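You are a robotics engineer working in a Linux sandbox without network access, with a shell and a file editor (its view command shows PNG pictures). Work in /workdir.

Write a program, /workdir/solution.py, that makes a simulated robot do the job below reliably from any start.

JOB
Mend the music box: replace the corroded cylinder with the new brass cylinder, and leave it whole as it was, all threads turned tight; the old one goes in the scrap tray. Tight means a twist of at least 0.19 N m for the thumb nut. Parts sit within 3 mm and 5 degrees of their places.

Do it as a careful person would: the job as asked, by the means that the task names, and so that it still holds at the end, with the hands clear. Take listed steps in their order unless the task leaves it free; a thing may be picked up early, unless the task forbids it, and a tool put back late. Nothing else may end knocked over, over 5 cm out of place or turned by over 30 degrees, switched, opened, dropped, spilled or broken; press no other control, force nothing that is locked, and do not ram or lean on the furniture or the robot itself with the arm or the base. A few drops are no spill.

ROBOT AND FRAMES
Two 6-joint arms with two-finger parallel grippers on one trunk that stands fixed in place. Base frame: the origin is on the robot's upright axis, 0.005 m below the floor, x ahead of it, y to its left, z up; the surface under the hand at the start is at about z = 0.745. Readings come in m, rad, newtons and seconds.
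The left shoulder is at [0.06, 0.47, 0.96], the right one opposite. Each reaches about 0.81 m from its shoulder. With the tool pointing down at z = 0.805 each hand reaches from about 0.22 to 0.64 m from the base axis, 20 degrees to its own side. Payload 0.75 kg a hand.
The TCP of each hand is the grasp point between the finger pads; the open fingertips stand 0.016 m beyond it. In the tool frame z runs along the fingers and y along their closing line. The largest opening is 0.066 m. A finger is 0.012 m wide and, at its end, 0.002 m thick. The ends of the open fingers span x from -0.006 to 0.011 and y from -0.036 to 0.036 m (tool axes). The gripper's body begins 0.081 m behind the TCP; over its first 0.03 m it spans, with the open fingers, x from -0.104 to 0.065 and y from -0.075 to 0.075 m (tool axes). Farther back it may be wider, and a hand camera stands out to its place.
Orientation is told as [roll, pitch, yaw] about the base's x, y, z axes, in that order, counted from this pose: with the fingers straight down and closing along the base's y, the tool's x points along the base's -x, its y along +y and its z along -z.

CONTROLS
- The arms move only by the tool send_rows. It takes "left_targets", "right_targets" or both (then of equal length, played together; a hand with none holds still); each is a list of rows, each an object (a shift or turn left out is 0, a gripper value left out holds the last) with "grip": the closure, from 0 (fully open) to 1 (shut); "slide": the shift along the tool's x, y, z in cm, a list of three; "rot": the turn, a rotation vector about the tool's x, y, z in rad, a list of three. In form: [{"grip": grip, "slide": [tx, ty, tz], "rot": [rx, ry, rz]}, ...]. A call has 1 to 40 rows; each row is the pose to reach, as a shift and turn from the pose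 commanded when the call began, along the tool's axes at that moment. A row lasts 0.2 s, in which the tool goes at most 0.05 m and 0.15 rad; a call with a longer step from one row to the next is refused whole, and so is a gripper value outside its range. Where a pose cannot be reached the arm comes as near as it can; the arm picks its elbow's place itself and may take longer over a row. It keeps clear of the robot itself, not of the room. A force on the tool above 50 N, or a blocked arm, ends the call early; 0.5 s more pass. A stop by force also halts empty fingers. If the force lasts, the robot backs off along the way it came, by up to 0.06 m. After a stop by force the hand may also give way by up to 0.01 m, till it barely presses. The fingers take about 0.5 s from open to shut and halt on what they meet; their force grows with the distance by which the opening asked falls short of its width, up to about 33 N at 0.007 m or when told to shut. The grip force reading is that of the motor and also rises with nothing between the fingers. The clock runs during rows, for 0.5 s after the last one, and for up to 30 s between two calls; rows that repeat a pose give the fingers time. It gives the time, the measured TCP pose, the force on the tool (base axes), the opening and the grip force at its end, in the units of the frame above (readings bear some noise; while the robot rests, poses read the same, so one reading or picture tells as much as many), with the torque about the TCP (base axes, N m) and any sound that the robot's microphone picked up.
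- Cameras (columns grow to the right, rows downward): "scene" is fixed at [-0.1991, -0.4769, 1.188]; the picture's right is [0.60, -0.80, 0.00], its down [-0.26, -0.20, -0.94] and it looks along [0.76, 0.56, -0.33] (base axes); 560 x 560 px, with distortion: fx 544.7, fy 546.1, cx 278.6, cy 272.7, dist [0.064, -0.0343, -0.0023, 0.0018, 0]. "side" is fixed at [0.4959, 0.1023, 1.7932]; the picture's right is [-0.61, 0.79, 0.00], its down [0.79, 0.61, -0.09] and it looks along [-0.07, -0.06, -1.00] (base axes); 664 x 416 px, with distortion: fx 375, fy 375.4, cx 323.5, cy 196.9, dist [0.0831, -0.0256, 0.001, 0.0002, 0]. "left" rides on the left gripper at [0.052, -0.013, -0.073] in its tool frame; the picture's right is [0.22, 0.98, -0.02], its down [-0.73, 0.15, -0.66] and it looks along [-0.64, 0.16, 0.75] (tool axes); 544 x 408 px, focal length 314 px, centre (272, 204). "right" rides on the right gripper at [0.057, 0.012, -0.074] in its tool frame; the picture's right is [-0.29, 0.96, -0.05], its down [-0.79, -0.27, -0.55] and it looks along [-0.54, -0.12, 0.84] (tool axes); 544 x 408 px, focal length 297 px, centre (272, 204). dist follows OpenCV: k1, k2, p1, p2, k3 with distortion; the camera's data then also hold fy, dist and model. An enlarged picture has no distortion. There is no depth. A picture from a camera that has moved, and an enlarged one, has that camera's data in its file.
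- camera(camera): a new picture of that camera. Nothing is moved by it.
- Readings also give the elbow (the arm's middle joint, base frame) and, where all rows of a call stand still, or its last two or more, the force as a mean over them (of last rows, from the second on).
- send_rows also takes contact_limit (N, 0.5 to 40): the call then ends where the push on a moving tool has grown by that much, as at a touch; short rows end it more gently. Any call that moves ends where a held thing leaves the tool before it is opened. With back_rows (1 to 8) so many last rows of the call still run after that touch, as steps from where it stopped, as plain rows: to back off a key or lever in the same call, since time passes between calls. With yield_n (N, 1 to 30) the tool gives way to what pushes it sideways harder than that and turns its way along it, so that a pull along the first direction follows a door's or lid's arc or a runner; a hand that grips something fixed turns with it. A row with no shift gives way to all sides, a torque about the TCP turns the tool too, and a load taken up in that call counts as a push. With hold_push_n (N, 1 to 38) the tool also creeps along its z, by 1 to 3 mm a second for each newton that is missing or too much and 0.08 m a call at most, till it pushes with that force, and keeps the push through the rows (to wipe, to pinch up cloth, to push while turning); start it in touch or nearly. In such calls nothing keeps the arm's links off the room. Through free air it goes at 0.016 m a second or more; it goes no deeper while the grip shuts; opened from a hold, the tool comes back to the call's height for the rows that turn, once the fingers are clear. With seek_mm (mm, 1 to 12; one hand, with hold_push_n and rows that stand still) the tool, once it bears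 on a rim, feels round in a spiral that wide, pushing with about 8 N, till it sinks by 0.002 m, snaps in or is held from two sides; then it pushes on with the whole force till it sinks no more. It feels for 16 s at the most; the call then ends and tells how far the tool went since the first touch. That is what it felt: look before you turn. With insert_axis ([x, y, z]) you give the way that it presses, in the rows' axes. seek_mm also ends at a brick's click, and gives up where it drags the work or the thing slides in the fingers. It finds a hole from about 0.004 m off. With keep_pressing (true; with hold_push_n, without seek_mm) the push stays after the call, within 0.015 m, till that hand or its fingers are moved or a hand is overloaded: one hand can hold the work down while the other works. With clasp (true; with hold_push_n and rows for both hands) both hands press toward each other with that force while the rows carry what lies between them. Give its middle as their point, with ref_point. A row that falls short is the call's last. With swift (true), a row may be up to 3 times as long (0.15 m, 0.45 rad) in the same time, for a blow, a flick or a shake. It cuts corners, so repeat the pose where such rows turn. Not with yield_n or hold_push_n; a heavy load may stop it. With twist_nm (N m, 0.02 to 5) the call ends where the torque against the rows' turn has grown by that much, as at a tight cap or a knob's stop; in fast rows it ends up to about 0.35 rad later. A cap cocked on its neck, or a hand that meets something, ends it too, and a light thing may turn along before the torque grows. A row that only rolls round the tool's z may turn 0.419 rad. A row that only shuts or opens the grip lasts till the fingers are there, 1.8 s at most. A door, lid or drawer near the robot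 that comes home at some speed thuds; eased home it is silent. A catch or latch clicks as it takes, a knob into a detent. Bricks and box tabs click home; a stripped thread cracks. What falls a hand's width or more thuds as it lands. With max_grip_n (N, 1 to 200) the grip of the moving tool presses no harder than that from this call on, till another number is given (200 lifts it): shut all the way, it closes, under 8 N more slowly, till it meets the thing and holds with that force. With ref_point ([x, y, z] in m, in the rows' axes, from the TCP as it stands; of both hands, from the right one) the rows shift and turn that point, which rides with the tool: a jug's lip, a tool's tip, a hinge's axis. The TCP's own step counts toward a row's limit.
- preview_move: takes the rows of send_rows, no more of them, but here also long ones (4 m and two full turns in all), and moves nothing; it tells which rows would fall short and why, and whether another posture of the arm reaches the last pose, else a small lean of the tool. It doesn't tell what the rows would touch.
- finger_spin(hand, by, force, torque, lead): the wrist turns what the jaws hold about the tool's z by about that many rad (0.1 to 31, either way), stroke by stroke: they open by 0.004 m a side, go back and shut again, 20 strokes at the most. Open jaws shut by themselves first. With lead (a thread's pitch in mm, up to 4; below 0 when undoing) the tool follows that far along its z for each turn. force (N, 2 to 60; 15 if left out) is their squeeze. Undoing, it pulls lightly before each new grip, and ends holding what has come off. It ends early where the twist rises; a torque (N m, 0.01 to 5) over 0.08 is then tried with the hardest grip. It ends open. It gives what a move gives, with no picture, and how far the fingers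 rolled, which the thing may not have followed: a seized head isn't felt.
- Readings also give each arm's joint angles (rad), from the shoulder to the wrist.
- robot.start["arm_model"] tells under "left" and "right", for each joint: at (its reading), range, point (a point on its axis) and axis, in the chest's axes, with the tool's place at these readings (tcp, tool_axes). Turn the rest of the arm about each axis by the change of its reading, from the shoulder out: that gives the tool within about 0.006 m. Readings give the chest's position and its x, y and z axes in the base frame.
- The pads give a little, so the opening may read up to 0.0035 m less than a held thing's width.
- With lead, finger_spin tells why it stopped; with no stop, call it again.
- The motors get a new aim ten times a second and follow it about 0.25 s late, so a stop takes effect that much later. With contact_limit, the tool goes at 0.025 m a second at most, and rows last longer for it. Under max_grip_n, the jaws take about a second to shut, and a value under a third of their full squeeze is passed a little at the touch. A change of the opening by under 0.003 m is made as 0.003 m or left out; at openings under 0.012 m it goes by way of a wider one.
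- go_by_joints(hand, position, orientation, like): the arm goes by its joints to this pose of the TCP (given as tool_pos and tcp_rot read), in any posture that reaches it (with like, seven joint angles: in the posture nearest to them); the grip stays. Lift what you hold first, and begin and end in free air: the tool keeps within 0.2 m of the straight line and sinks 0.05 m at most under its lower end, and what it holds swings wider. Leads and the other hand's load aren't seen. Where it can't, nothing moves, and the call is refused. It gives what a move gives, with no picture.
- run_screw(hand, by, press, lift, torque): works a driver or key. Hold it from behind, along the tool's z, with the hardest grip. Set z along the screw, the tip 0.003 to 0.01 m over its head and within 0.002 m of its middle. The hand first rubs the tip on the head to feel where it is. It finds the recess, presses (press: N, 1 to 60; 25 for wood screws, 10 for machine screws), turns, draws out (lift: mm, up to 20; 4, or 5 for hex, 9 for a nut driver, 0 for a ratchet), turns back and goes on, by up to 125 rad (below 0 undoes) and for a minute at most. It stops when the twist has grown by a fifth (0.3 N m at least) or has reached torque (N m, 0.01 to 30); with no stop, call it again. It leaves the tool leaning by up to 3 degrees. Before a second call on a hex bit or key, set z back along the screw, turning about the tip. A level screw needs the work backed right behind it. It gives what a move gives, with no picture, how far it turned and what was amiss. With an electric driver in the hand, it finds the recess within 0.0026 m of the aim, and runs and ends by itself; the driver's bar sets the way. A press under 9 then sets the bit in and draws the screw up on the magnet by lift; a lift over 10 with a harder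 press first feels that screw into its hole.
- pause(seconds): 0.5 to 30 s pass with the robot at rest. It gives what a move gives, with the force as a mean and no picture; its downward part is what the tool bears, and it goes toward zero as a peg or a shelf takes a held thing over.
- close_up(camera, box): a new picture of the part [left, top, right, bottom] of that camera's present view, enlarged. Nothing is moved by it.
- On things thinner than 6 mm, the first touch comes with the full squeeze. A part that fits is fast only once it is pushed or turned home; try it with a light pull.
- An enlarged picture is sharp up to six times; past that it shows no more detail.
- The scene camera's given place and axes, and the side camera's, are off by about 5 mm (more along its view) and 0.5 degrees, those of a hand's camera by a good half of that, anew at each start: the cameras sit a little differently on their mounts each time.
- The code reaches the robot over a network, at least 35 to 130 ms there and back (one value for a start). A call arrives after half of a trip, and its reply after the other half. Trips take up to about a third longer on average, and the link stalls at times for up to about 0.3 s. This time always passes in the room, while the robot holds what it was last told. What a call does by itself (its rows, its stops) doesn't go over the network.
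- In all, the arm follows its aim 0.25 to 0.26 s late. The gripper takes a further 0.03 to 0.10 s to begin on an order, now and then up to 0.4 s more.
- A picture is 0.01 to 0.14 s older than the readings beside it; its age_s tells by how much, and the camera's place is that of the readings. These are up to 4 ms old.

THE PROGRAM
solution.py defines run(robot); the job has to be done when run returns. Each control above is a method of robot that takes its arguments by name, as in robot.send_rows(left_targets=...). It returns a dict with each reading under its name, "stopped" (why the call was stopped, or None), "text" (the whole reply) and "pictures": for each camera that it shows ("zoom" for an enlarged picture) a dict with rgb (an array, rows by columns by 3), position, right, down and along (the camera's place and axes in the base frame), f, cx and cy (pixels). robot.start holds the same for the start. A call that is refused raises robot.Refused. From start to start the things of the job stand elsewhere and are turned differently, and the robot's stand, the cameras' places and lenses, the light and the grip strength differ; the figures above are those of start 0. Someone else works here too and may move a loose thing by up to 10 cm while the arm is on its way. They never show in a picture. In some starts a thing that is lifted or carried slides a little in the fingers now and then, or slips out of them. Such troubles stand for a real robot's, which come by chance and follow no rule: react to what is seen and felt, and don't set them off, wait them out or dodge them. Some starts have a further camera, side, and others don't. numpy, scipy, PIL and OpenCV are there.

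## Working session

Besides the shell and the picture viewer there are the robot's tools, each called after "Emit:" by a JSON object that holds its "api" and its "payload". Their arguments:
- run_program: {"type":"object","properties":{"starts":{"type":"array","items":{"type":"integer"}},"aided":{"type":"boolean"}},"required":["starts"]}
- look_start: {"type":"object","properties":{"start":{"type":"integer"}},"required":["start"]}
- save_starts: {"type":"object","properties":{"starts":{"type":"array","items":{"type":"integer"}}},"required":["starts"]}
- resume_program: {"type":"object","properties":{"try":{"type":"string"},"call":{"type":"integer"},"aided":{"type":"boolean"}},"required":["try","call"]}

Start 0 reads:
t: 0.0
left_tool_pos: [0.3844, 0.1615, 0.9737]
left_tcp_rot: [0.011, 0.01, -0.003]
left_contact_force: [0.7, 0.8, 0.1]
left_wrist_torque: [-0.01, -0.02, 0.0]
left_gripper_width: 0.0659
left_gripper_force: 0.0
left_joint angles: [0.761, 0.335, 0.0, 1.405, 0.0, 1.417, 0.756]
left_elbow: [0.172, 0.3631, 1.224]
right_tool_pos: [0.3202, -0.1483, 1.0323]
right_tcp_rot: [-0.01, 0.009, 0.004]
right_contact_force: [-0.8, 1.0, -0.1]
right_wrist_torque: [0.0, 0.01, -0.01]
right_gripper_width: 0.0659
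right_gripper_force: 0.1
right_joint angles: [0.89, 0.195, 0.0, 1.41, 0.002, 1.55, 0.885]
right_elbow: [0.133, -0.3792, 1.2429]
chest position: [-0.0002, -0.0001, 0.96]
chest axes: [[1.0, 0.0, 0.0], [0.0, 1.0, 0.0], [0.0, 0.0, 1.0]]
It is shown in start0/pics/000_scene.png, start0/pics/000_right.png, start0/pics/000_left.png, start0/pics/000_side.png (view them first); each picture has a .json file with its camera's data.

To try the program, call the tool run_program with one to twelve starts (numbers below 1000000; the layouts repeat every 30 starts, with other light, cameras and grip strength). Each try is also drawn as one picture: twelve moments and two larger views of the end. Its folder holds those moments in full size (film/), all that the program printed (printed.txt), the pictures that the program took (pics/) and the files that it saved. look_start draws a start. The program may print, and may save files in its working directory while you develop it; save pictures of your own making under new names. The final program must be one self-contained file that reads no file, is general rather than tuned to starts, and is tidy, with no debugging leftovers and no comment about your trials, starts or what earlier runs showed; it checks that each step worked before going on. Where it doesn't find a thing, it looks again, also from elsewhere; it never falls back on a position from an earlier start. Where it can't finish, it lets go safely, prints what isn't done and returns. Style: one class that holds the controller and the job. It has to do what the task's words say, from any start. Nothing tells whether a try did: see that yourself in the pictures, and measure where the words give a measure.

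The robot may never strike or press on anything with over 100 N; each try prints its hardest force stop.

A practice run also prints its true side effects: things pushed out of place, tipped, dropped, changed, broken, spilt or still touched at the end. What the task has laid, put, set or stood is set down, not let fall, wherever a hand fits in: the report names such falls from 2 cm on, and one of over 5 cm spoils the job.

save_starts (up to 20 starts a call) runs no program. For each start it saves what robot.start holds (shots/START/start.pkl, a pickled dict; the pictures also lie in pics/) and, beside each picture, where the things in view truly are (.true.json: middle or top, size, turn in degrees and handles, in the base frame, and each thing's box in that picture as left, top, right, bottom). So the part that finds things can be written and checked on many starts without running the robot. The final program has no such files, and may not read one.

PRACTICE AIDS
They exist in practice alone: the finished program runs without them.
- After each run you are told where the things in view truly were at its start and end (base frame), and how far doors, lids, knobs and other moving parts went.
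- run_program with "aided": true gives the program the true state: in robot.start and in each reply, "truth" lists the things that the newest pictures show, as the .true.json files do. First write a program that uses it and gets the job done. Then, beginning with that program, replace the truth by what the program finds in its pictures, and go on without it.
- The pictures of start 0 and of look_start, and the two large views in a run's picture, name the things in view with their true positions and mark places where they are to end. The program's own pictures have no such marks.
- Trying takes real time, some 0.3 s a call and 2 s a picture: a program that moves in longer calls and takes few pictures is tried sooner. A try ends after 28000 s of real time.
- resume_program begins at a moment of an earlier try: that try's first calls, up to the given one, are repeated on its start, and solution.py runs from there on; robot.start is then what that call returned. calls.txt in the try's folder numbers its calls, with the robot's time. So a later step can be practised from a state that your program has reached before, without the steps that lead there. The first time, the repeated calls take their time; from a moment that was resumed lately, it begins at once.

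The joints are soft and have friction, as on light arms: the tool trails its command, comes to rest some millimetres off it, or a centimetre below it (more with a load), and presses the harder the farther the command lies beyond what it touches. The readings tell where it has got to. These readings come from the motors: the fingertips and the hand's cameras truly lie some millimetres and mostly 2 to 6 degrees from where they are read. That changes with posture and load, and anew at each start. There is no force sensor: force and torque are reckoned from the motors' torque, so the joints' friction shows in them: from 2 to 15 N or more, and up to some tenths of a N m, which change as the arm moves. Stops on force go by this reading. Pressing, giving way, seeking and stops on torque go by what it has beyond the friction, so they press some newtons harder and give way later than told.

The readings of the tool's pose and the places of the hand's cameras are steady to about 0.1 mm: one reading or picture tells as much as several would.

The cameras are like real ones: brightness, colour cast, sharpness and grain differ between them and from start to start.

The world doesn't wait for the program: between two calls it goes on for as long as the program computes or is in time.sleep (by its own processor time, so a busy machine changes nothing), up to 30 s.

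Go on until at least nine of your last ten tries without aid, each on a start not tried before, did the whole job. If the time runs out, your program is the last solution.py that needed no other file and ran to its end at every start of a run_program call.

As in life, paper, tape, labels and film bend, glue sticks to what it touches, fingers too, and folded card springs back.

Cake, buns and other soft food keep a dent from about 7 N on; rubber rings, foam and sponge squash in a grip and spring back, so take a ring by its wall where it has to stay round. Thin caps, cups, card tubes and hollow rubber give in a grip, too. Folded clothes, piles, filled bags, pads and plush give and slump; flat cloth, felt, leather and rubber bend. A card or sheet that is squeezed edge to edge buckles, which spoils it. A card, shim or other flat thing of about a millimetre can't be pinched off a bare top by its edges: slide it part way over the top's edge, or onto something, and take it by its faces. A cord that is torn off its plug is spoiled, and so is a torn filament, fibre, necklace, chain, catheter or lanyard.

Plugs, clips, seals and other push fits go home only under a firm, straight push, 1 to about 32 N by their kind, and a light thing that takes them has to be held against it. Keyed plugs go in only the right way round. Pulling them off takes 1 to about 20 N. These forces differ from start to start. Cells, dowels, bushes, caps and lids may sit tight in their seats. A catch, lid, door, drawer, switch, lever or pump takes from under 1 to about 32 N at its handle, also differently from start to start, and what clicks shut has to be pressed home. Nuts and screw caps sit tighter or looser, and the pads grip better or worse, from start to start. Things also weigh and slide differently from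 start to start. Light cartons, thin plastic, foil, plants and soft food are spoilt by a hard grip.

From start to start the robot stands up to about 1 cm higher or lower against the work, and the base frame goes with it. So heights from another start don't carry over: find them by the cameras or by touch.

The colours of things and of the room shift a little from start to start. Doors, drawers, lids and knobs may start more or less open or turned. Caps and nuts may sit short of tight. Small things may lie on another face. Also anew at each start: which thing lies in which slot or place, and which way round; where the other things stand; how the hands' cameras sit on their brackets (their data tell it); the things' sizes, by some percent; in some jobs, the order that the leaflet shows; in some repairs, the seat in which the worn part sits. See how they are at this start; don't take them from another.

```bash
cd /workdir; ls -laR . | head -50; for f in start0/pics/*.json; do echo $f; cat $f; echo; done
```

```text
.:
total 16
drwxr-xr-x  4 agent agent 4096 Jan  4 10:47 .
drwxr-xr-x 22 root  root  4096 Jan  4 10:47 ..
drwxr-xr-x  2 agent agent 4096 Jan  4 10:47 pics
drwxr-xr-x  3 agent agent 4096 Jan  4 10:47 start0

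./pics:
total 8
drwxr-xr-x 2 agent agent 4096 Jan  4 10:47 .
drwxr-xr-x 4 agent agent 4096 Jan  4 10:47 ..

./start0:
total 12
drwxr-xr-x 3 agent agent 4096 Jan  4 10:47 .
drwxr-xr-x 4 agent agent 4096 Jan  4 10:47 ..
drwxr-xr-x 2 agent agent 4096 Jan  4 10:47 pics

./start0/pics:
total 1504
drwxr-xr-x 2 agent agent   4096 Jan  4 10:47 .
drwxr-xr-x 3 agent agent   4096 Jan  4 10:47 ..
-rw-r--r-- 1 agent agent    198 Jan  1  1970 000_left.json
-rw-r--r-- 1 agent agent 299362 Jan  1  1970 000_left.png
-rw-r--r-- 1 agent agent    199 Jan  1  1970 000_right.json
-rw-r--r-- 1 agent agent 336063 Jan  1  1970 000_right.png
-rw-r--r-- 1 agent agent    277 Jan  1  1970 000_scene.json
-rw-r--r-- 1 agent agent 426268 Jan  1  1970 000_scene.png
-rw-r--r-- 1 agent agent    273 Jan  1  1970 000_side.json
-rw-r--r-- 1 agent agent 440183 Jan  1  1970 000_side.png
start0/pics/000_left.json
{"position": [0.3332, 0.1492, 1.0484], "right": [-0.2135, 0.9763, 0.0345], "down": [0.7403, 0.1386, 0.6578], "along": [0.6375, 0.1659, -0.7524], "f": 314.1, "cx": 272.0, "cy": 204.0, "age_s": 0.025}
start0/pics/000_right.json
{"position": [0.2636, -0.1353, 1.1071], "right": [0.2867, 0.9573, 0.0373], "down": [0.7985, -0.2603, 0.5428], "along": [0.5293, -0.1258, -0.839], "f": 296.7, "cx": 272.0, "cy": 204.0, "age_s": 0.029}
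start0/pics/000_scene.json
{"position": [-0.1991, -0.4769, 1.188], "right": [0.5975, -0.8019, 0.0], "down": [-0.2649, -0.1973, -0.9439], "along": [0.7569, 0.5639, -0.3303], "f": 544.7, "cx": 278.6, "cy": 272.7, "fy": 546.1, "dist": [0.064, -0.0343, -0.0023, 0.0018, 0], "model": "radial", "age_s": 0.016}
start0/pics/000_side.json
{"position": [0.4959, 0.1023, 1.7932], "right": [-0.6137, 0.7896, 0.0], "down": [0.786, 0.6109, -0.0949], "along": [-0.0749, -0.0582, -0.9955], "f": 375.0, "cx": 323.5, "cy": 196.9, "fy": 375.4, "dist": [0.0831, -0.0256, 0.001, 0.0002, 0], "model": "radial", "age_s": 0.02}
```

View /workdir/start0/pics/000_scene.png

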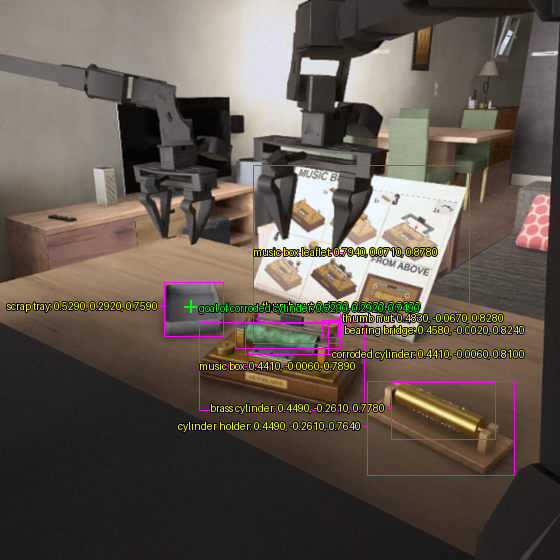

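View /workdir/start0/pics/000_right.png

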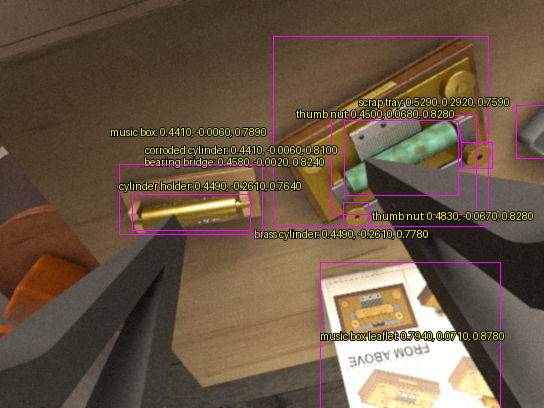

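View /workdir/start0/pics/000_left.png

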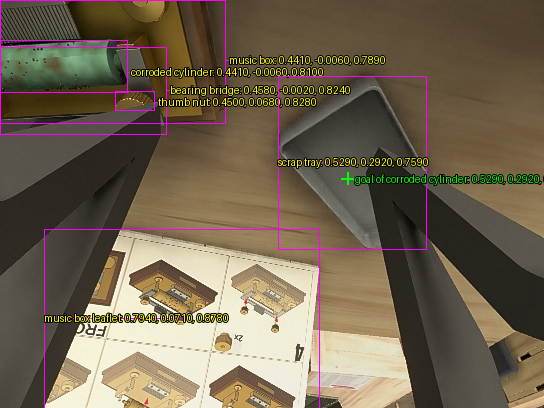

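View /workdir/start0/pics/000_side.png

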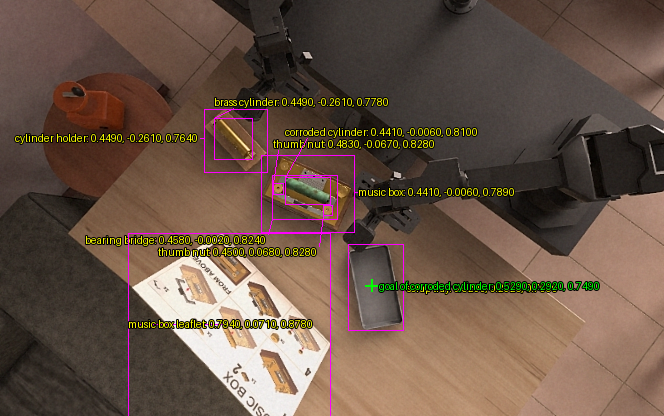

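Emit:
{"api": "save_starts", "payload": {"starts": [0,1,2,3,4,5,6,7,8,9,10,11,12,13,14,15,16,17,18,19]}}

```text
shots/0: start.pkl, pics/000_scene.true.json, pics/000_right.true.json, pics/000_left.true.json, pics/000_side.true.json
shots/1: start.pkl, pics/000_scene.true.json, pics/000_right.true.json, pics/000_left.true.json, pics/000_side.true.json
shots/2: start.pkl, pics/000_scene.true.json, pics/000_right.true.json, pics/000_left.true.json, pics/000_side.true.json
shots/3: start.pkl, pics/000_scene.true.json, pics/000_right.true.json, pics/000_left.true.json, pics/000_side.true.json
shots/4: start.pkl, pics/000_scene.true.json, pics/000_right.true.json, pics/000_left.true.json, pics/000_side.true.json
shots/5: start.pkl, pics/000_scene.true.json, pics/000_right.true.json, pics/000_left.true.json, pics/000_side.true.json
shots/6: start.pkl, pics/000_scene.true.json, pics/000_right.true.json, pics/000_left.true.json, pics/000_side.true.json
shots/7: start.pkl, pics/000_scene.true.json, pics/000_right.true.json, pics/000_left.true.json, pics/000_side.true.json
shots/8: start.pkl, pics/000_scene.true.json, pics/000_right.true.json, pics/000_left.true.json, pics/000_side.true.json
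shots/9: start.pkl, pics/000_scene.true.json, pics/000_right.true.json, pics/000_left.true.json, pics/000_side.true.json
shots/10: start.pkl, pics/000_scene.true.json, pics/000_right.true.json, pics/000_left.true.json, pics/000_side.true.json
shots/11: start.pkl, pics/000_scene.true.json, pics/000_right.true.json, pics/000_left.true.json, pics/000_side.true.json
shots/12: start.pkl, pics/000_scene.true.json, pics/000_right.true.json, pics/000_left.true.json, pics/000_side.true.json
shots/13: start.pkl, pics/000_scene.true.json, pics/000_right.true.json, pics/000_left.true.json, pics/000_side.true.json
shots/14: start.pkl, pics/000_scene.true.json, pics/000_right.true.json, pics/000_left.true.json, pics/000_side.true.json
shots/15: start.pkl, pics/000_scene.true.json, pics/000_right.true.json, pics/000_left.true.json, pics/000_side.true.json
shots/16: start.pkl, pics/000_scene.true.json, pics/000_right.true.json, pics/000_left.true.json, pics/000_side.true.json
shots/17: start.pkl, pics/000_scene.true.json, pics/000_right.true.json, pics/000_left.true.json, pics/000_side.true.json
shots/18: start.pkl, pics/000_scene.true.json, pics/000_right.true.json, pics/000_left.true.json, pics/000_side.true.json
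shots/19: start.pkl, pics/000_scene.true.json, pics/000_right.true.json, pics/000_left.true.json, pics/000_side.true.json
```

```bash
cd /workdir; nproc; free -g; python3 -c "
import sys; print(sys.version)
import numpy, scipy, cv2, PIL; print(numpy.__version__, scipy.__version__, cv2.__version__, PIL.__version__)"; pip list 2>/dev/null; which gcc g++ cc
```

```text
2
               total        used        free      shared  buff/cache   available
Mem:               3           0           3           0           0           3
Swap:              0           0           0
3.13.15 (main, Aug  5 2026, 12:25:43) [GCC 15.3.0]
2.3.5 1.16.1 4.12.0 12.3.0which: no gcc in (/usr/local/sbin:/usr/local/bin:/usr/sbin:/usr/bin:/sbin:/bin)
which: no g++ in (/usr/local/sbin:/usr/local/bin:/usr/sbin:/usr/bin:/sbin:/bin)
which: no cc in (/usr/local/sbin:/usr/local/bin:/usr/sbin:/usr/bin:/sbin:/bin)
```

```bash
cd /workdir; ls -la shots/0 shots/0/pics; cat shots/0/pics/000_scene.true.json; echo; python3 -c "
import pickle
d=pickle.load(open('shots/0/start.pkl','rb'))
for k,v in d.items():
    if k=='pictures':
        for c,p in v.items(): print(c,{a:(b if a!='rgb' else b.shape) for a,b in p.items()})
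    else: print(k,repr(v))
"; python3 -c "
import pkgutil
print([m.name for m in pkgutil.iter_modules() if 'site-packages' in str(m.module_finder)])"; df -h /workdir /tmp
```

```text
shots/0:
total 3048
drwxr-xr-x  3 agent agent    4096 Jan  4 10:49 .
drwxr-xr-x 22 agent agent    4096 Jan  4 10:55 ..
drwxr-xr-x  2 agent agent    4096 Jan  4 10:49 pics
-rw-r--r--  1 agent agent 3106473 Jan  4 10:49 start.pkl

shots/0/pics:
total 1528
drwxr-xr-x 2 agent agent   4096 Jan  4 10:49 .
drwxr-xr-x 3 agent agent   4096 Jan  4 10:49 ..
-rw-r--r-- 1 agent agent    198 Jan  1  1970 000_left.json
-rw-r--r-- 1 agent agent 299067 Jan  1  1970 000_left.png
-rw-r--r-- 1 agent agent   1584 Jan  1  1970 000_left.true.json
-rw-r--r-- 1 agent agent    199 Jan  1  1970 000_right.json
-rw-r--r-- 1 agent agent 341455 Jan  1  1970 000_right.png
-rw-r--r-- 1 agent agent   1684 Jan  1  1970 000_right.true.json
-rw-r--r-- 1 agent agent    277 Jan  1  1970 000_scene.json
-rw-r--r-- 1 agent agent 429326 Jan  1  1970 000_scene.png
-rw-r--r-- 1 agent agent   1685 Jan  1  1970 000_scene.true.json
-rw-r--r-- 1 agent agent    273 Jan  1  1970 000_side.json
-rw-r--r-- 1 agent agent 445746 Jan  1  1970 000_side.png
-rw-r--r-- 1 agent agent   1685 Jan  1  1970 000_side.true.json
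{"time_s": 0.0, "things": [{"name": "music box", "centre": [0.441, -0.006, 0.789], "size": [0.234, 0.137, 0.088], "yaw": -76.0, "tilt": 0, "foot_top_z": [0.745, 0.833], "box": [199, 322, 364, 410]}, {"name": "brass cylinder", "centre": [0.449, -0.261, 0.778], "size": [0.152, 0.029, 0.029], "yaw": -99.0, "tilt": 0, "foot_top_z": [0.763, 0.793], "box": [391, 382, 495, 439]}, {"name": "bearing bridge", "centre": [0.458, -0.002, 0.824], "size": [0.16, 0.058, 0.02], "yaw": -76.0, "tilt": 0, "foot_top_z": [0.814, 0.834], "box": [235, 313, 340, 348]}, {"name": "thumb nut", "centre": [0.45, 0.068, 0.828], "size": [0.025, 0.025, 0.02], "yaw": 178.0, "tilt": 0, "foot_top_z": [0.819, 0.838], "box": [243, 306, 258, 322]}, {"name": "thumb nut", "centre": [0.483, -0.067, 0.828], "size": [0.025, 0.025, 0.02], "yaw": -76.0, "tilt": 0, "foot_top_z": [0.818, 0.838], "box": [322, 320, 338, 337]}, {"name": "corroded cylinder", "centre": [0.441, -0.006, 0.81], "size": [0.152, 0.029, 0.029], "yaw": -76.0, "tilt": 0, "foot_top_z": [0.796, 0.825], "box": [245, 323, 328, 354]}, {"name": "scrap", "top": [0.529, 0.292, 0.749], "size": [0.203, 0.104], "yaw": -132.0}, {"name": "scrap tray", "centre": [0.529, 0.292, 0.759], "size": [0.208, 0.11, 0.029], "yaw": -132.0, "tilt": 0, "foot_top_z": [0.745, 0.774], "box": [164, 282, 223, 336]}, {"name": "cylinder holder", "centre": [0.449, -0.261, 0.764], "size": [0.176, 0.078, 0.038], "yaw": -99.0, "tilt": 0, "foot_top_z": [0.745, 0.783], "box": [367, 381, 514, 475]}, {"name": "music box leaflet", "centre": [0.794, 0.071, 0.878], "size": [0.42, 0.193, 0.265], "yaw": -97.0, "tilt": 0, "foot_top_z": [0.745, 1.01], "box": [253, 165, 469, 343]}]}
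stopped None
text 't: 0.0\nleft_tool_pos: [0.3844, 0.1615, 0.9737]\nleft_tcp_rot: [0.011, 0.01, -0.003]\nleft_contact_force: [0.7, 0.8, 0.1]\nleft_wrist_torque: [-0.01, -0.02, 0.0]\nleft_gripper_width: 0.0659\nleft_gripper_force: 0.0\nleft_joint angles: [0.761, 0.335, 0.0, 1.405, 0.0, 1.417, 0.756]\nleft_elbow: [0.172, 0.3631, 1.224]\nright_tool_pos: [0.3202, -0.1483, 1.0323]\nright_tcp_rot: [-0.01, 0.009, 0.004]\nright_contact_force: [-0.8, 1.0, -0.1]\nright_wrist_torque: [0.0, 0.01, -0.01]\nright_gripper_width: 0.0659\nright_gripper_force: 0.1\nright_joint angles: [0.89, 0.195, 0.0, 1.41, 0.002, 1.55, 0.885]\nright_elbow: [0.133, -0.3792, 1.2429]\nchest position: [-0.0002, -0.0001, 0.96]\nchest axes: [[1.0, 0.0, 0.0], [0.0, 1.0, 0.0], [0.0, 0.0, 1.0]]'
t 0.0
left_tool_pos [0.3844, 0.1615, 0.9737]
left_tcp_rot [0.011, 0.01, -0.003]
left_contact_force [0.7, 0.8, 0.1]
left_wrist_torque [-0.01, -0.02, 0.0]
left_gripper_width 0.0659
left_gripper_force 0.0
left_joint angles [0.761, 0.335, 0.0, 1.405, 0.0, 1.417, 0.756]
left_elbow [0.172, 0.3631, 1.224]
right_tool_pos [0.3202, -0.1483, 1.0323]
right_tcp_rot [-0.01, 0.009, 0.004]
right_contact_force [-0.8, 1.0, -0.1]
right_wrist_torque [0.0, 0.01, -0.01]
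right_gripper_width 0.0659
right_gripper_force 0.1
right_joint angles [0.89, 0.195, 0.0, 1.41, 0.002, 1.55, 0.885]
right_elbow [0.133, -0.3792, 1.2429]
chest position [-0.0002, -0.0001, 0.96]
chest axes [[1.0, 0.0, 0.0], [0.0, 1.0, 0.0], [0.0, 0.0, 1.0]]
scene {'position': array([-0.1991, -0.4769,  1.188 ]), 'right': array([ 0.5975, -0.8019,  0.    ]), 'down': array([-0.2649, -0.1973, -0.9439]), 'along': array([ 0.7569,  0.5639, -0.3303]), 'f': 544.7, 'cx': 278.6, 'cy': 272.7, 'fy': 546.1, 'dist': array([ 0.064 , -0.0343, -0.0023,  0.0018,  0.    ]), 'model': 'radial', 'age_s': 0.016, 'rgb': (560, 560, 3)}
right {'position': array([ 0.2636, -0.1353,  1.1071]), 'right': array([0.2867, 0.9573, 0.0373]), 'down': array([ 0.7985, -0.2603,  0.5428]), 'along': array([ 0.5293, -0.1258, -0.839 ]), 'f': 296.7, 'cx': 272.0, 'cy': 204.0, 'age_s': 0.029, 'rgb': (408, 544, 3)}
left {'position': array([0.3332, 0.1492, 1.0484]), 'right': array([-0.2135,  0.9763,  0.0345]), 'down': array([0.7403, 0.1386, 0.6578]), 'along': array([ 0.6375,  0.1659, -0.7524]), 'f': 314.1, 'cx': 272.0, 'cy': 204.0, 'age_s': 0.025, 'rgb': (408, 544, 3)}
side {'position': array([0.4959, 0.1023, 1.7932]), 'right': array([-0.6137,  0.7896,  0.    ]), 'down': array([ 0.786 ,  0.6109, -0.0949]), 'along': array([-0.0749, -0.0582, -0.9955]), 'f': 375.0, 'cx': 323.5, 'cy': 196.9, 'fy': 375.4, 'dist': array([ 0.0831, -0.0256,  0.001 ,  0.0002,  0.    ]), 'model': 'radial', 'age_s': 0.02, 'rgb': (416, 664, 3)}
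arm_model {'left': {'at': [0.76044, 0.33528, 0.00017, 1.40429, 0.00017, 1.41773, 0.75608], 'range': [[-3.05433, 3.05433], [-1.81514, 1.22173], [0.0, 0.0], [0.03491, 3.10669], [-3.05433, 3.05433], [-1.8326, 2.19911], [-3.05433, 3.05433]], 'point': [[0.06, 0.47, -0.048], [0.06, 0.47, 0.0], [0.06, 0.47, 0.0], [0.1722, 0.3632, 0.2637], [0.3151, 0.2273, 0.2301], [0.3865, 0.1594, 0.2133], [0.3853, 0.1605, 0.1086]], 'axis': [[0.0, 0.0, -1.0], [0.6893, 0.7245, 0.0], [0.0, 0.0, 0.0], [0.6893, 0.7245, 0.0], [-0.7142, 0.6795, 0.168], [0.6893, 0.7245, -0.0002], [0.0115, -0.0107, 0.9999]], 'slides': [False, False, False, False, False, False, False], 'tcp': [0.3843, 0.1615, 0.0136], 'tool_axes': [[-0.9999, 0.0036, 0.0107], [0.0037, 0.9999, 0.0107], [-0.0107, 0.0107, -0.9999]]}, 'right': {'at': [0.89029, 0.19565, 0.0, 1.41058, 0.00122, 1.54915, 0.88541], 'range': [[-3.05433, 3.05433], [-1.81514, 1.22173], [0.0, 0.0], [0.03491, 3.10669], [-3.05433, 3.05433], [-1.8326, 2.19911], [-3.05433, 3.05433]], 'point': [[0.06, -0.47, -0.0481], [0.06, -0.47, 0.0], [0.06, -0.47, 0.0], [0.1335, -0.3793, 0.2827], [0.2592, -0.2239, 0.2756], [0.3221, -0.1462, 0.2721], [0.3211, -0.1473, 0.1673]], 'axis': [[0.0, 0.0, 1.0], [-0.7772, 0.6292, 0.0], [0.0, 0.0, 0.0], [-0.7772, 0.6292, 0.0], [0.6288, 0.7767, -0.0355], [-0.7772, 0.6293, 0.0013], [-0.0096, -0.0099, -0.9999]], 'slides': [False, False, False, False, False, False, False], 'tcp': [0.3203, -0.1482, 0.0723], 'tool_axes': [[-1.0, -0.0039, 0.0089], [-0.004, 0.9999, -0.0099], [-0.0088, -0.0099, -0.9999]]}}
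['OpenGL', 'PIL', 'absl', 'etils', 'fsspec', 'glfw', 'importlib_resources', 'mujoco', 'numpy', 'scipy', 'typing_extensions', 'zipp']
Filesystem      Size  Used Avail Use% Mounted on
/dev/vda        252G  1.4G   80G   2% /
/dev/vda        252G  1.4G   80G   2% /
```

```bash
cd /workdir; cat > tbl.py <<'E'
import json,pickle,glob,sys
for s in range(30):
    try: d=pickle.load(open(f'shots/{s}/start.pkl','rb'))
    except: continue
    th={}
    for f in glob.glob(f'shots/{s}/pics/*.true.json'):
        for t in json.load(open(f))['things']:
            th[(t['name'],tuple(t.get('centre',t.get('top'))))]=t
    print('--',s,list(d['pictures']),d['left_tool_pos'],d['right_tool_pos'],'scene',d['pictures']['scene']['position'],d['pictures']['scene']['rgb'].shape,d['pictures']['scene']['f'],'side',d['pictures']['side']['position'] if 'side' in d['pictures'] else None)
    for k in sorted(th):
        t=th[k]
        if t['name']=='scrap':continue
        print('   ',t['name'],k[1],t['size'],t['yaw'],t.get('foot_top_z'))
E
python3 tbl.py
```

```text
-- 0 ['scene', 'right', 'left', 'side'] [0.3844, 0.1615, 0.9737] [0.3202, -0.1483, 1.0323] scene [-0.1991 -0.4769  1.188 ] (560, 560, 3) 544.7 side [0.4959 0.1023 1.7932]
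    bearing bridge (0.458, -0.002, 0.824) [0.16, 0.058, 0.02] -76.0 [0.814, 0.834]
    brass cylinder (0.449, -0.261, 0.778) [0.152, 0.029, 0.029] -99.0 [0.763, 0.793]
    corroded cylinder (0.441, -0.006, 0.81) [0.152, 0.029, 0.029] -76.0 [0.796, 0.825]
    cylinder holder (0.449, -0.261, 0.764) [0.176, 0.078, 0.038] -99.0 [0.745, 0.783]
    music box (0.441, -0.006, 0.789) [0.234, 0.137, 0.088] -76.0 [0.745, 0.833]
    music box leaflet (0.794, 0.071, 0.878) [0.42, 0.193, 0.265] -97.0 [0.745, 1.01]
    scrap tray (0.529, 0.292, 0.759) [0.208, 0.11, 0.029] -132.0 [0.745, 0.774]
    thumb nut (0.45, 0.068, 0.828) [0.025, 0.025, 0.02] 178.0 [0.819, 0.838]
    thumb nut (0.483, -0.067, 0.828) [0.025, 0.025, 0.02] -76.0 [0.818, 0.838]
-- 1 ['scene', 'right', 'left', 'side'] [0.3504, 0.0295, 0.9584] [0.3711, -0.3283, 1.0108] scene [-0.2026  1.2598  1.4806] (560, 560, 3) 755.7 side [ 0.0913 -0.1688  1.7207]
    bearing bridge (0.408, -0.137, 0.815) [0.171, 0.062, 0.021] -105.0 [0.804, 0.825]
    brass cylinder (0.33, -0.38, 0.766) [0.163, 0.031, 0.031] -94.0 [0.75, 0.781]
    corroded cylinder (0.39, -0.132, 0.8) [0.163, 0.031, 0.031] -105.0 [0.784, 0.816]
    cylinder holder (0.33, -0.38, 0.751) [0.188, 0.084, 0.041] -94.0 [0.73, 0.771]
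    music box (0.39, -0.132, 0.777) [0.251, 0.146, 0.094] -105.0 [0.73, 0.824]
    music box leaflet (0.674, -0.068, 0.863) [0.42, 0.193, 0.265] -87.0 [0.73, 0.996]
    scrap tray (0.402, 0.121, 0.744) [0.199, 0.117, 0.028] -107.0 [0.73, 0.758]
    thumb nut (0.397, -0.211, 0.819) [0.027, 0.027, 0.021] -23.0 [0.809, 0.829]
    thumb nut (0.436, -0.068, 0.819) [0.027, 0.027, 0.021] 46.0 [0.809, 0.83]
-- 2 ['scene', 'right', 'left', 'side'] [0.3271, 0.1324, 1.0049] [0.349, -0.2291, 1.0391] scene [0.0387 0.8088 1.2782] (560, 560, 3) 479.3 side [-0.0429  0.0317  2.1498]
    bearing bridge (0.383, -0.043, 0.833) [0.173, 0.062, 0.021] -103.0 [0.823, 0.844]
    brass cylinder (0.355, -0.296, 0.784) [0.164, 0.032, 0.032] -98.0 [0.768, 0.8]
    corroded cylinder (0.364, -0.039, 0.819) [0.164, 0.032, 0.032] -103.0 [0.803, 0.834]
    cylinder holder (0.355, -0.296, 0.769) [0.189, 0.084, 0.041] -98.0 [0.748, 0.789]
    music box (0.364, -0.039, 0.795) [0.252, 0.147, 0.094] -103.0 [0.748, 0.843]
    scrap tray (0.419, 0.24, 0.761) [0.213, 0.105, 0.026] -99.0 [0.748, 0.774]
    thumb nut (0.375, -0.118, 0.839) [0.027, 0.027, 0.021] -149.0 [0.829, 0.85]
    thumb nut (0.409, 0.027, 0.837) [0.027, 0.027, 0.021] -103.0 [0.827, 0.848]
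-- 3 ['scene', 'right', 'left', 'side'] [0.3306, 0.1236, 1.053] [0.3298, -0.124, 1.0188] scene [-0.3926 -0.3003  1.1237] (560, 560, 3) 481.1 side [0.6438 0.0109 1.7739]
    bearing bridge (0.429, -0.006, 0.81) [0.153, 0.055, 0.019] -97.0 [0.801, 0.82]
    brass cylinder (0.4, -0.248, 0.767) [0.146, 0.028, 0.028] 91.0 [0.752, 0.781]
    corroded cylinder (0.412, -0.003, 0.797) [0.146, 0.028, 0.028] -97.0 [0.783, 0.812]
    cylinder holder (0.4, -0.248, 0.753) [0.168, 0.075, 0.036] -89.0 [0.735, 0.771]
    music box (0.412, -0.003, 0.777) [0.224, 0.131, 0.084] -97.0 [0.735, 0.819]
    scrap tray (0.433, 0.304, 0.749) [0.195, 0.106, 0.028] -81.0 [0.735, 0.763]
    thumb nut (0.429, -0.072, 0.815) [0.024, 0.024, 0.019] -116.0 [0.806, 0.824]
    thumb nut (0.445, 0.059, 0.814) [0.024, 0.024, 0.019] -97.0 [0.805, 0.823]
-- 4 ['scene', 'right', 'left', 'side'] [0.3499, 0.033, 0.9672] [0.3365, -0.2472, 1.0972] scene [0.3879 0.7796 1.0822] (560, 560, 3) 586.0 side [0.3089 0.124  1.7674]
    bearing bridge (0.591, -0.18, 0.819) [0.16, 0.057, 0.019] -113.0 [0.809, 0.829]
    brass cylinder (0.478, -0.388, 0.774) [0.152, 0.029, 0.029] -76.0 [0.759, 0.788]
    corroded cylinder (0.575, -0.173, 0.806) [0.152, 0.029, 0.029] -113.0 [0.791, 0.82]
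    cylinder holder (0.478, -0.388, 0.759) [0.175, 0.078, 0.038] -76.0 [0.74, 0.778]
    music box (0.575, -0.173, 0.784) [0.233, 0.136, 0.087] -113.0 [0.741, 0.828]
    scrap tray (0.515, 0.173, 0.754) [0.217, 0.116, 0.028] -126.0 [0.74, 0.768]
    thumb nut (0.572, -0.247, 0.824) [0.025, 0.025, 0.019] -120.0 [0.814, 0.834]
    thumb nut (0.626, -0.12, 0.823) [0.025, 0.025, 0.019] -113.0 [0.813, 0.833]
-- 5 ['scene', 'right', 'left', 'side'] [0.2865, -0.0152, 0.9614] [0.2894, -0.3368, 1.0871] scene [ 0.005  -0.8902  1.1588] (560, 560, 3) 612.7 side [0.2374 0.052  1.745 ]
    bearing bridge (0.418, -0.196, 0.815) [0.165, 0.059, 0.02] -150.0 [0.805, 0.825]
    brass cylinder (0.396, -0.471, 0.768) [0.157, 0.03, 0.03] -108.0 [0.753, 0.783]
    corroded cylinder (0.408, -0.18, 0.801) [0.157, 0.03, 0.03] -150.0 [0.786, 0.816]
    cylinder holder (0.396, -0.471, 0.754) [0.181, 0.081, 0.039] -108.0 [0.734, 0.773]
    music box (0.408, -0.18, 0.779) [0.242, 0.141, 0.09] -150.0 [0.734, 0.824]
    scrap tray (0.53, 0.084, 0.748) [0.218, 0.106, 0.029] -89.0 [0.734, 0.763]
    thumb nut (0.36, -0.24, 0.821) [0.026, 0.026, 0.02] 67.0 [0.811, 0.831]
    thumb nut (0.484, -0.167, 0.821) [0.026, 0.026, 0.02] 62.0 [0.811, 0.831]
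-- 6 ['scene', 'right', 'left', 'side'] [0.369, 0.1944, 1.0098] [0.3325, -0.1164, 1.0203] scene [0.1358 0.816  1.2249] (560, 560, 3) 609.0 side [0.6522 0.217  1.7359]
    bearing bridge (0.445, 0.03, 0.815) [0.152, 0.055, 0.019] -74.0 [0.805, 0.824]
    brass cylinder (0.436, -0.226, 0.771) [0.145, 0.028, 0.028] -105.0 [0.757, 0.785]
    corroded cylinder (0.428, 0.026, 0.802) [0.145, 0.028, 0.028] -74.0 [0.788, 0.816]
    cylinder holder (0.436, -0.226, 0.758) [0.167, 0.074, 0.036] -105.0 [0.74, 0.776]
    music box (0.428, 0.026, 0.781) [0.223, 0.13, 0.083] -74.0 [0.74, 0.823]
    music box leaflet (0.734, 0.129, 0.872) [0.42, 0.193, 0.265] -94.0 [0.74, 1.005]
    scrap tray (0.438, 0.311, 0.753) [0.209, 0.116, 0.026] -112.0 [0.74, 0.766]
    thumb nut (0.434, 0.096, 0.819) [0.024, 0.024, 0.019] -1.0 [0.81, 0.829]
    thumb nut (0.471, -0.031, 0.819) [0.024, 0.024, 0.019] 41.0 [0.809, 0.828]
-- 7 ['scene', 'right', 'left', 'side'] [0.311, 0.1674, 1.0772] [0.2593, -0.1268, 1.0756] scene [0.0581 1.1277 1.4261] (560, 560, 3) 763.3 side [0.1792 0.1153 1.789 ]
    bearing bridge (0.423, 0.003, 0.818) [0.155, 0.056, 0.019] -104.0 [0.809, 0.827]
    brass cylinder (0.478, -0.223, 0.774) [0.147, 0.028, 0.028] -74.0 [0.76, 0.788]
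    corroded cylinder (0.406, 0.007, 0.805) [0.147, 0.028, 0.028] -104.0 [0.791, 0.819]
    cylinder holder (0.478, -0.223, 0.76) [0.17, 0.076, 0.037] -74.0 [0.742, 0.779]
    music box (0.406, 0.007, 0.784) [0.227, 0.132, 0.085] -104.0 [0.742, 0.827]
    scrap tray (0.462, 0.29, 0.757) [0.21, 0.116, 0.03] -67.0 [0.742, 0.772]
    thumb nut (0.415, -0.064, 0.822) [0.025, 0.025, 0.019] 167.0 [0.813, 0.832]
    thumb nut (0.446, 0.066, 0.822) [0.025, 0.025, 0.019] -104.0 [0.812, 0.831]
-- 8 ['scene', 'right', 'left', 'side'] [0.276, 0.0847, 1.0491] [0.3171, -0.1556, 1.0672] scene [ 0.4993 -0.8474  1.059 ] (560, 560, 3) 575.3 side [ 0.213  -0.0862  1.759 ]
    bearing bridge (0.389, -0.044, 0.808) [0.154, 0.055, 0.019] -45.0 [0.799, 0.817]
    brass cylinder (0.501, -0.266, 0.764) [0.147, 0.028, 0.028] 93.0 [0.75, 0.778]
    corroded cylinder (0.376, -0.057, 0.795) [0.147, 0.028, 0.028] -45.0 [0.781, 0.809]
    cylinder holder (0.501, -0.266, 0.75) [0.169, 0.075, 0.037] -87.0 [0.732, 0.769]
    music box (0.376, -0.057, 0.774) [0.226, 0.132, 0.084] -45.0 [0.732, 0.816]
    scrap tray (0.378, 0.253, 0.746) [0.227, 0.106, 0.027] -80.0 [0.732, 0.759]
    thumb nut (0.347, 0.008, 0.812) [0.024, 0.024, 0.019] -45.0 [0.802, 0.821]
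    thumb nut (0.442, -0.085, 0.813) [0.024, 0.024, 0.019] -38.0 [0.803, 0.822]
-- 9 ['scene', 'right', 'left', 'side'] [0.3481, 0.0535, 0.9733] [0.3549, -0.2181, 1.0349] scene [0.1579 0.7904 1.2018] (560, 560, 3) 619.6 side [0.1645 0.0761 1.745 ]
    bearing bridge (0.49, -0.122, 0.829) [0.172, 0.062, 0.021] -90.0 [0.818, 0.839]
    brass cylinder (0.324, -0.228, 0.78) [0.163, 0.031, 0.031] -95.0 [0.764, 0.795]
    corroded cylinder (0.471, -0.122, 0.814) [0.163, 0.031, 0.031] -90.0 [0.798, 0.83]
    cylinder holder (0.324, -0.228, 0.764) [0.188, 0.084, 0.041] -95.0 [0.744, 0.785]
    music box (0.471, -0.122, 0.791) [0.251, 0.147, 0.094] -90.0 [0.744, 0.838]
    music box leaflet (0.698, 0.06, 0.877) [0.42, 0.193, 0.265] -95.0 [0.744, 1.009]
    scrap tray (0.392, 0.245, 0.758) [0.22, 0.102, 0.027] -87.0 [0.744, 0.771]
    thumb nut (0.499, -0.196, 0.833) [0.027, 0.027, 0.021] -90.0 [0.822, 0.843]
    thumb nut (0.499, -0.047, 0.833) [0.027, 0.027, 0.021] -90.0 [0.822, 0.843]
-- 10 ['scene', 'right', 'left', 'side'] [0.3518, 0.0168, 0.9721] [0.3548, -0.3142, 1.0919] scene [ 0.0973 -0.8542  1.2332] (560, 560, 3) 656.8 side [ 0.415  -0.2429  1.7629]
    bearing bridge (0.454, -0.131, 0.83) [0.176, 0.063, 0.021] -34.0 [0.819, 0.841]
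    brass cylinder (0.403, -0.395, 0.779) [0.168, 0.032, 0.032] -85.0 [0.763, 0.796]
    corroded cylinder (0.443, -0.147, 0.815) [0.168, 0.032, 0.032] -34.0 [0.799, 0.831]
    cylinder holder (0.403, -0.395, 0.764) [0.193, 0.086, 0.042] -85.0 [0.743, 0.785]
    music box (0.443, -0.147, 0.791) [0.258, 0.15, 0.096] -34.0 [0.743, 0.839]
    music box leaflet (0.749, -0.149, 0.876) [0.42, 0.193, 0.265] -97.0 [0.743, 1.008]
    scrap tray (0.506, 0.089, 0.757) [0.196, 0.118, 0.028] -114.0 [0.743, 0.771]
    thumb nut (0.396, -0.081, 0.835) [0.028, 0.028, 0.021] -1.0 [0.824, 0.846]
    thumb nut (0.522, -0.166, 0.835) [0.028, 0.028, 0.021] 126.0 [0.824, 0.845]
-- 11 ['scene', 'right', 'left', 'side'] [0.3217, 0.1451, 1.0307] [0.2697, -0.1021, 1.068] scene [0.2398 0.8334 1.1836] (560, 560, 3) 599.0 side [-0.1389  0.0351  2.0507]
    bearing bridge (0.444, -0.002, 0.832) [0.172, 0.062, 0.021] -65.0 [0.821, 0.842]
    brass cylinder (0.327, -0.273, 0.782) [0.164, 0.032, 0.032] -110.0 [0.766, 0.798]
    corroded cylinder (0.427, -0.01, 0.817) [0.164, 0.032, 0.032] -65.0 [0.801, 0.833]
    cylinder holder (0.327, -0.273, 0.767) [0.189, 0.084, 0.041] -110.0 [0.747, 0.788]
    music box (0.427, -0.01, 0.794) [0.252, 0.147, 0.094] -65.0 [0.747, 0.841]
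    music box leaflet (0.676, 0.007, 0.879) [0.42, 0.193, 0.265] -96.0 [0.747, 1.012]
    scrap tray (0.389, 0.269, 0.762) [0.222, 0.104, 0.03] -85.0 [0.747, 0.776]
    thumb nut (0.421, 0.069, 0.836) [0.027, 0.027, 0.021] -65.0 [0.825, 0.846]
    thumb nut (0.484, -0.065, 0.836) [0.027, 0.027, 0.021] 92.0 [0.826, 0.847]
-- 12 ['scene', 'right', 'left', 'side'] [0.3715, 0.3198, 1.0631] [0.3515, -0.0151, 0.9563] scene [0.0478 0.8096 1.2681] (560, 560, 3) 544.2 side [ 0.2861 -0.0194  1.7525]
    bearing bridge (0.51, 0.163, 0.807) [0.153, 0.055, 0.019] -14.0 [0.798, 0.816]
    brass cylinder (0.547, -0.14, 0.763) [0.146, 0.028, 0.028] -81.0 [0.749, 0.777]
    corroded cylinder (0.506, 0.147, 0.794) [0.146, 0.028, 0.028] -14.0 [0.78, 0.808]
    cylinder holder (0.547, -0.14, 0.75) [0.168, 0.075, 0.036] -81.0 [0.731, 0.768]
    music box (0.506, 0.147, 0.773) [0.224, 0.131, 0.084] -14.0 [0.731, 0.815]
    scrap tray (0.473, 0.388, 0.746) [0.205, 0.115, 0.03] -97.0 [0.731, 0.761]
    thumb nut (0.448, 0.187, 0.811) [0.024, 0.024, 0.019] -177.0 [0.802, 0.82]
    thumb nut (0.577, 0.155, 0.811) [0.024, 0.024, 0.019] -14.0 [0.801, 0.82]
-- 13 ['scene', 'right', 'left', 'side'] [0.3533, 0.2219, 1.0535] [0.3398, -0.0919, 0.9872] scene [-0.1352  0.7587  1.1946] (560, 560, 3) 625.8 side [0.2778 0.2046 2.1151]
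    bearing bridge (0.52, 0.067, 0.815) [0.171, 0.062, 0.021] -90.0 [0.805, 0.825]
    brass cylinder (0.346, -0.158, 0.766) [0.163, 0.031, 0.031] -94.0 [0.75, 0.782]
    corroded cylinder (0.5, 0.067, 0.801) [0.163, 0.031, 0.031] -90.0 [0.785, 0.816]
    cylinder holder (0.346, -0.158, 0.751) [0.188, 0.084, 0.041] -94.0 [0.731, 0.771]
    music box (0.5, 0.067, 0.778) [0.251, 0.146, 0.094] -90.0 [0.731, 0.824]
    music box leaflet (0.694, 0.071, 0.863) [0.42, 0.193, 0.265] -94.0 [0.731, 0.996]
    scrap tray (0.347, 0.34, 0.745) [0.224, 0.112, 0.029] -106.0 [0.731, 0.759]
    thumb nut (0.528, 0.141, 0.821) [0.027, 0.027, 0.021] 17.0 [0.81, 0.831]
    thumb nut (0.529, -0.007, 0.819) [0.027, 0.027, 0.021] 20.0 [0.809, 0.83]
-- 14 ['scene', 'right', 'left', 'side'] [0.3465, 0.0623, 0.9604] [0.4756, -0.3616, 0.9918] scene [0.5892 0.7361 1.2075] (560, 560, 3) 559.1 side [0.3171 0.1166 1.7435]
    bearing bridge (0.499, -0.102, 0.814) [0.166, 0.06, 0.02] -84.0 [0.804, 0.824]
    brass cylinder (0.418, -0.345, 0.766) [0.158, 0.03, 0.03] -89.0 [0.751, 0.782]
    corroded cylinder (0.48, -0.104, 0.8) [0.158, 0.03, 0.03] -84.0 [0.785, 0.815]
    cylinder holder (0.418, -0.345, 0.752) [0.183, 0.081, 0.04] -89.0 [0.732, 0.772]
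    music box (0.48, -0.104, 0.778) [0.243, 0.142, 0.091] -84.0 [0.732, 0.823]
    scrap tray (0.578, 0.181, 0.746) [0.213, 0.111, 0.029] -99.0 [0.732, 0.761]
    thumb nut (0.5, -0.029, 0.819) [0.026, 0.026, 0.02] -113.0 [0.809, 0.829]
    thumb nut (0.515, -0.173, 0.818) [0.026, 0.026, 0.02] -84.0 [0.808, 0.828]
-- 15 ['scene', 'right', 'left', 'side'] [0.3469, 0.0548, 0.9758] [0.4254, -0.4234, 1.0318] scene [-0.3604  0.3252  1.2623] (560, 560, 3) 650.9 side [ 0.1074 -0.0825  1.807 ]
    bearing bridge (0.37, -0.124, 0.831) [0.171, 0.061, 0.021] -91.0 [0.821, 0.842]
    brass cylinder (0.341, -0.396, 0.782) [0.163, 0.031, 0.031] -104.0 [0.767, 0.798]
    corroded cylinder (0.351, -0.124, 0.817) [0.163, 0.031, 0.031] -91.0 [0.801, 0.833]
    cylinder holder (0.341, -0.396, 0.767) [0.188, 0.083, 0.041] -104.0 [0.747, 0.788]
    music box (0.351, -0.124, 0.794) [0.25, 0.146, 0.094] -91.0 [0.747, 0.841]
    music box leaflet (0.696, 0.061, 0.88) [0.42, 0.193, 0.265] -72.0 [0.747, 1.012]
    scrap tray (0.375, 0.172, 0.76) [0.198, 0.115, 0.027] -86.0 [0.747, 0.774]
    thumb nut (0.377, -0.199, 0.837) [0.027, 0.027, 0.021] 137.0 [0.827, 0.848]
    thumb nut (0.38, -0.051, 0.837) [0.027, 0.027, 0.021] -49.0 [0.826, 0.847]
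-- 16 ['scene', 'right', 'left', 'side'] [0.3311, 0.1217, 1.0152] [0.3272, -0.1312, 1.0273] scene [-0.252   0.4274  1.2056] (560, 560, 3) 511.0 side [ 0.0837 -0.1597  2.0646]
    bearing bridge (0.454, -0.003, 0.817) [0.172, 0.062, 0.021] -79.0 [0.806, 0.827]
    brass cylinder (0.461, -0.266, 0.768) [0.163, 0.031, 0.031] -76.0 [0.752, 0.783]
    corroded cylinder (0.435, -0.007, 0.802) [0.163, 0.031, 0.031] -79.0 [0.786, 0.818]
    cylinder holder (0.462, -0.266, 0.752) [0.188, 0.084, 0.041] -76.0 [0.732, 0.773]
    music box (0.435, -0.007, 0.779) [0.251, 0.146, 0.094] -79.0 [0.732, 0.826]
    scrap tray (0.453, 0.266, 0.745) [0.227, 0.114, 0.026] -87.0 [0.732, 0.758]
    thumb nut (0.449, 0.072, 0.821) [0.027, 0.027, 0.021] -79.0 [0.81, 0.831]
    thumb nut (0.476, -0.074, 0.821) [0.027, 0.027, 0.021] -79.0 [0.81, 0.831]
-- 17 ['scene', 'right', 'left', 'side'] [0.2735, 0.0912, 1.0719] [0.4078, -0.3069, 1.0537] scene [ 0.1724 -0.836   1.2128] (560, 560, 3) 718.6 side [0.2835 0.0841 1.788 ]
    bearing bridge (0.484, -0.075, 0.828) [0.175, 0.063, 0.021] -78.0 [0.817, 0.838]
    brass cylinder (0.458, -0.349, 0.778) [0.166, 0.032, 0.032] -77.0 [0.762, 0.794]
    corroded cylinder (0.465, -0.079, 0.813) [0.166, 0.032, 0.032] -78.0 [0.797, 0.829]
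    cylinder holder (0.458, -0.349, 0.762) [0.192, 0.085, 0.042] -77.0 [0.742, 0.783]
    music box (0.465, -0.079, 0.789) [0.256, 0.149, 0.096] -78.0 [0.742, 0.837]
    scrap tray (0.462, 0.218, 0.755) [0.222, 0.113, 0.027] -109.0 [0.742, 0.768]
    thumb nut (0.477, 0.001, 0.832) [0.028, 0.028, 0.021] -78.0 [0.821, 0.843]
    thumb nut (0.508, -0.148, 0.832) [0.028, 0.028, 0.021] 0.0 [0.822, 0.843]
-- 18 ['scene', 'right', 'left', 'side'] [0.4368, 0.3692, 1.0671] [0.2876, -0.0221, 1.0545] scene [-0.1738 -0.4391  1.2669] (560, 560, 3) 521.8 side [0.2549 0.0477 2.1469]
    bearing bridge (0.436, 0.157, 0.828) [0.162, 0.058, 0.02] -75.0 [0.818, 0.838]
    brass cylinder (0.4, -0.132, 0.782) [0.154, 0.03, 0.03] -86.0 [0.767, 0.797]
    corroded cylinder (0.419, 0.152, 0.815) [0.154, 0.03, 0.03] -75.0 [0.8, 0.83]
    cylinder holder (0.4, -0.132, 0.768) [0.178, 0.079, 0.039] -86.0 [0.748, 0.787]
    music box (0.419, 0.152, 0.793) [0.237, 0.139, 0.089] -75.0 [0.748, 0.837]
    music box leaflet (0.699, 0.255, 0.881) [0.42, 0.193, 0.265] -86.0 [0.748, 1.014]
    scrap tray (0.333, 0.406, 0.762) [0.227, 0.109, 0.028] -100.0 [0.748, 0.776]
    thumb nut (0.426, 0.227, 0.832) [0.026, 0.026, 0.02] -75.0 [0.822, 0.842]
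    thumb nut (0.463, 0.091, 0.832) [0.026, 0.026, 0.02] -75.0 [0.822, 0.842]
-- 19 ['scene', 'right', 'left', 'side'] [0.3592, 0.3089, 1.0161] [0.35, -0.0322, 0.9755] scene [ 0.2033 -1.0711  1.2055] (560, 560, 3) 763.3 side [0.2085 0.0333 1.8173]
    bearing bridge (0.415, 0.142, 0.83) [0.169, 0.061, 0.021] -61.0 [0.82, 0.84]
    brass cylinder (0.474, -0.137, 0.782) [0.161, 0.031, 0.031] -62.0 [0.766, 0.797]
    corroded cylinder (0.398, 0.133, 0.816) [0.161, 0.031, 0.031] -61.0 [0.8, 0.831]
    cylinder holder (0.474, -0.137, 0.767) [0.186, 0.082, 0.04] -62.0 [0.747, 0.787]
    music box (0.398, 0.133, 0.793) [0.247, 0.144, 0.093] -61.0 [0.747, 0.839]
    music box leaflet (0.678, 0.433, 0.879) [0.42, 0.193, 0.265] -72.0 [0.747, 1.012]
    scrap tray (0.291, 0.391, 0.76) [0.206, 0.115, 0.027] -89.0 [0.747, 0.774]
    thumb nut (0.387, 0.21, 0.835) [0.027, 0.027, 0.021] 47.0 [0.825, 0.846]
    thumb nut (0.458, 0.083, 0.836) [0.027, 0.027, 0.021] 122.0 [0.825, 0.846]
```

```bash
cd /workdir; mkdir -p v; cat > mont.py <<'E'
import sys,cv2,numpy as np
def mont(files,out,cols,w):
    ims=[]
    for f in files:
        im=cv2.imread(f) if isinstance(f,str) else f
        if im is None: continue
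        s=w/im.shape[1]
        im=cv2.resize(im,None,fx=s,fy=s,interpolation=cv2.INTER_AREA if s<1 else cv2.INTER_CUBIC)
        if isinstance(f,str): cv2.putText(im,f[-32:],(3,12),0,0.4,(0,255,255),1)
        ims.append(im)
    h=max(i.shape[0] for i in ims)
    rows=(len(ims)+cols-1)//cols
    M=np.zeros((rows*h,cols*w,3),np.uint8)
    for i,im in enumerate(ims):
        M[i//cols*h:i//cols*h+im.shape[0],i%cols*w:i%cols*w+min(w,im.shape[1])]=im[:,:w]
    cv2.imwrite(out,M)
if __name__=='__main__':
    mont(sys.argv[4:],sys.argv[1],int(sys.argv[2]),int(sys.argv[3]))
E
python3 mont.py v/a.png 4 480 shots/{0,1,2,3,4,5,6,7,8,9,10,11}/pics/000_scene.png
```

```text
(no output)
```

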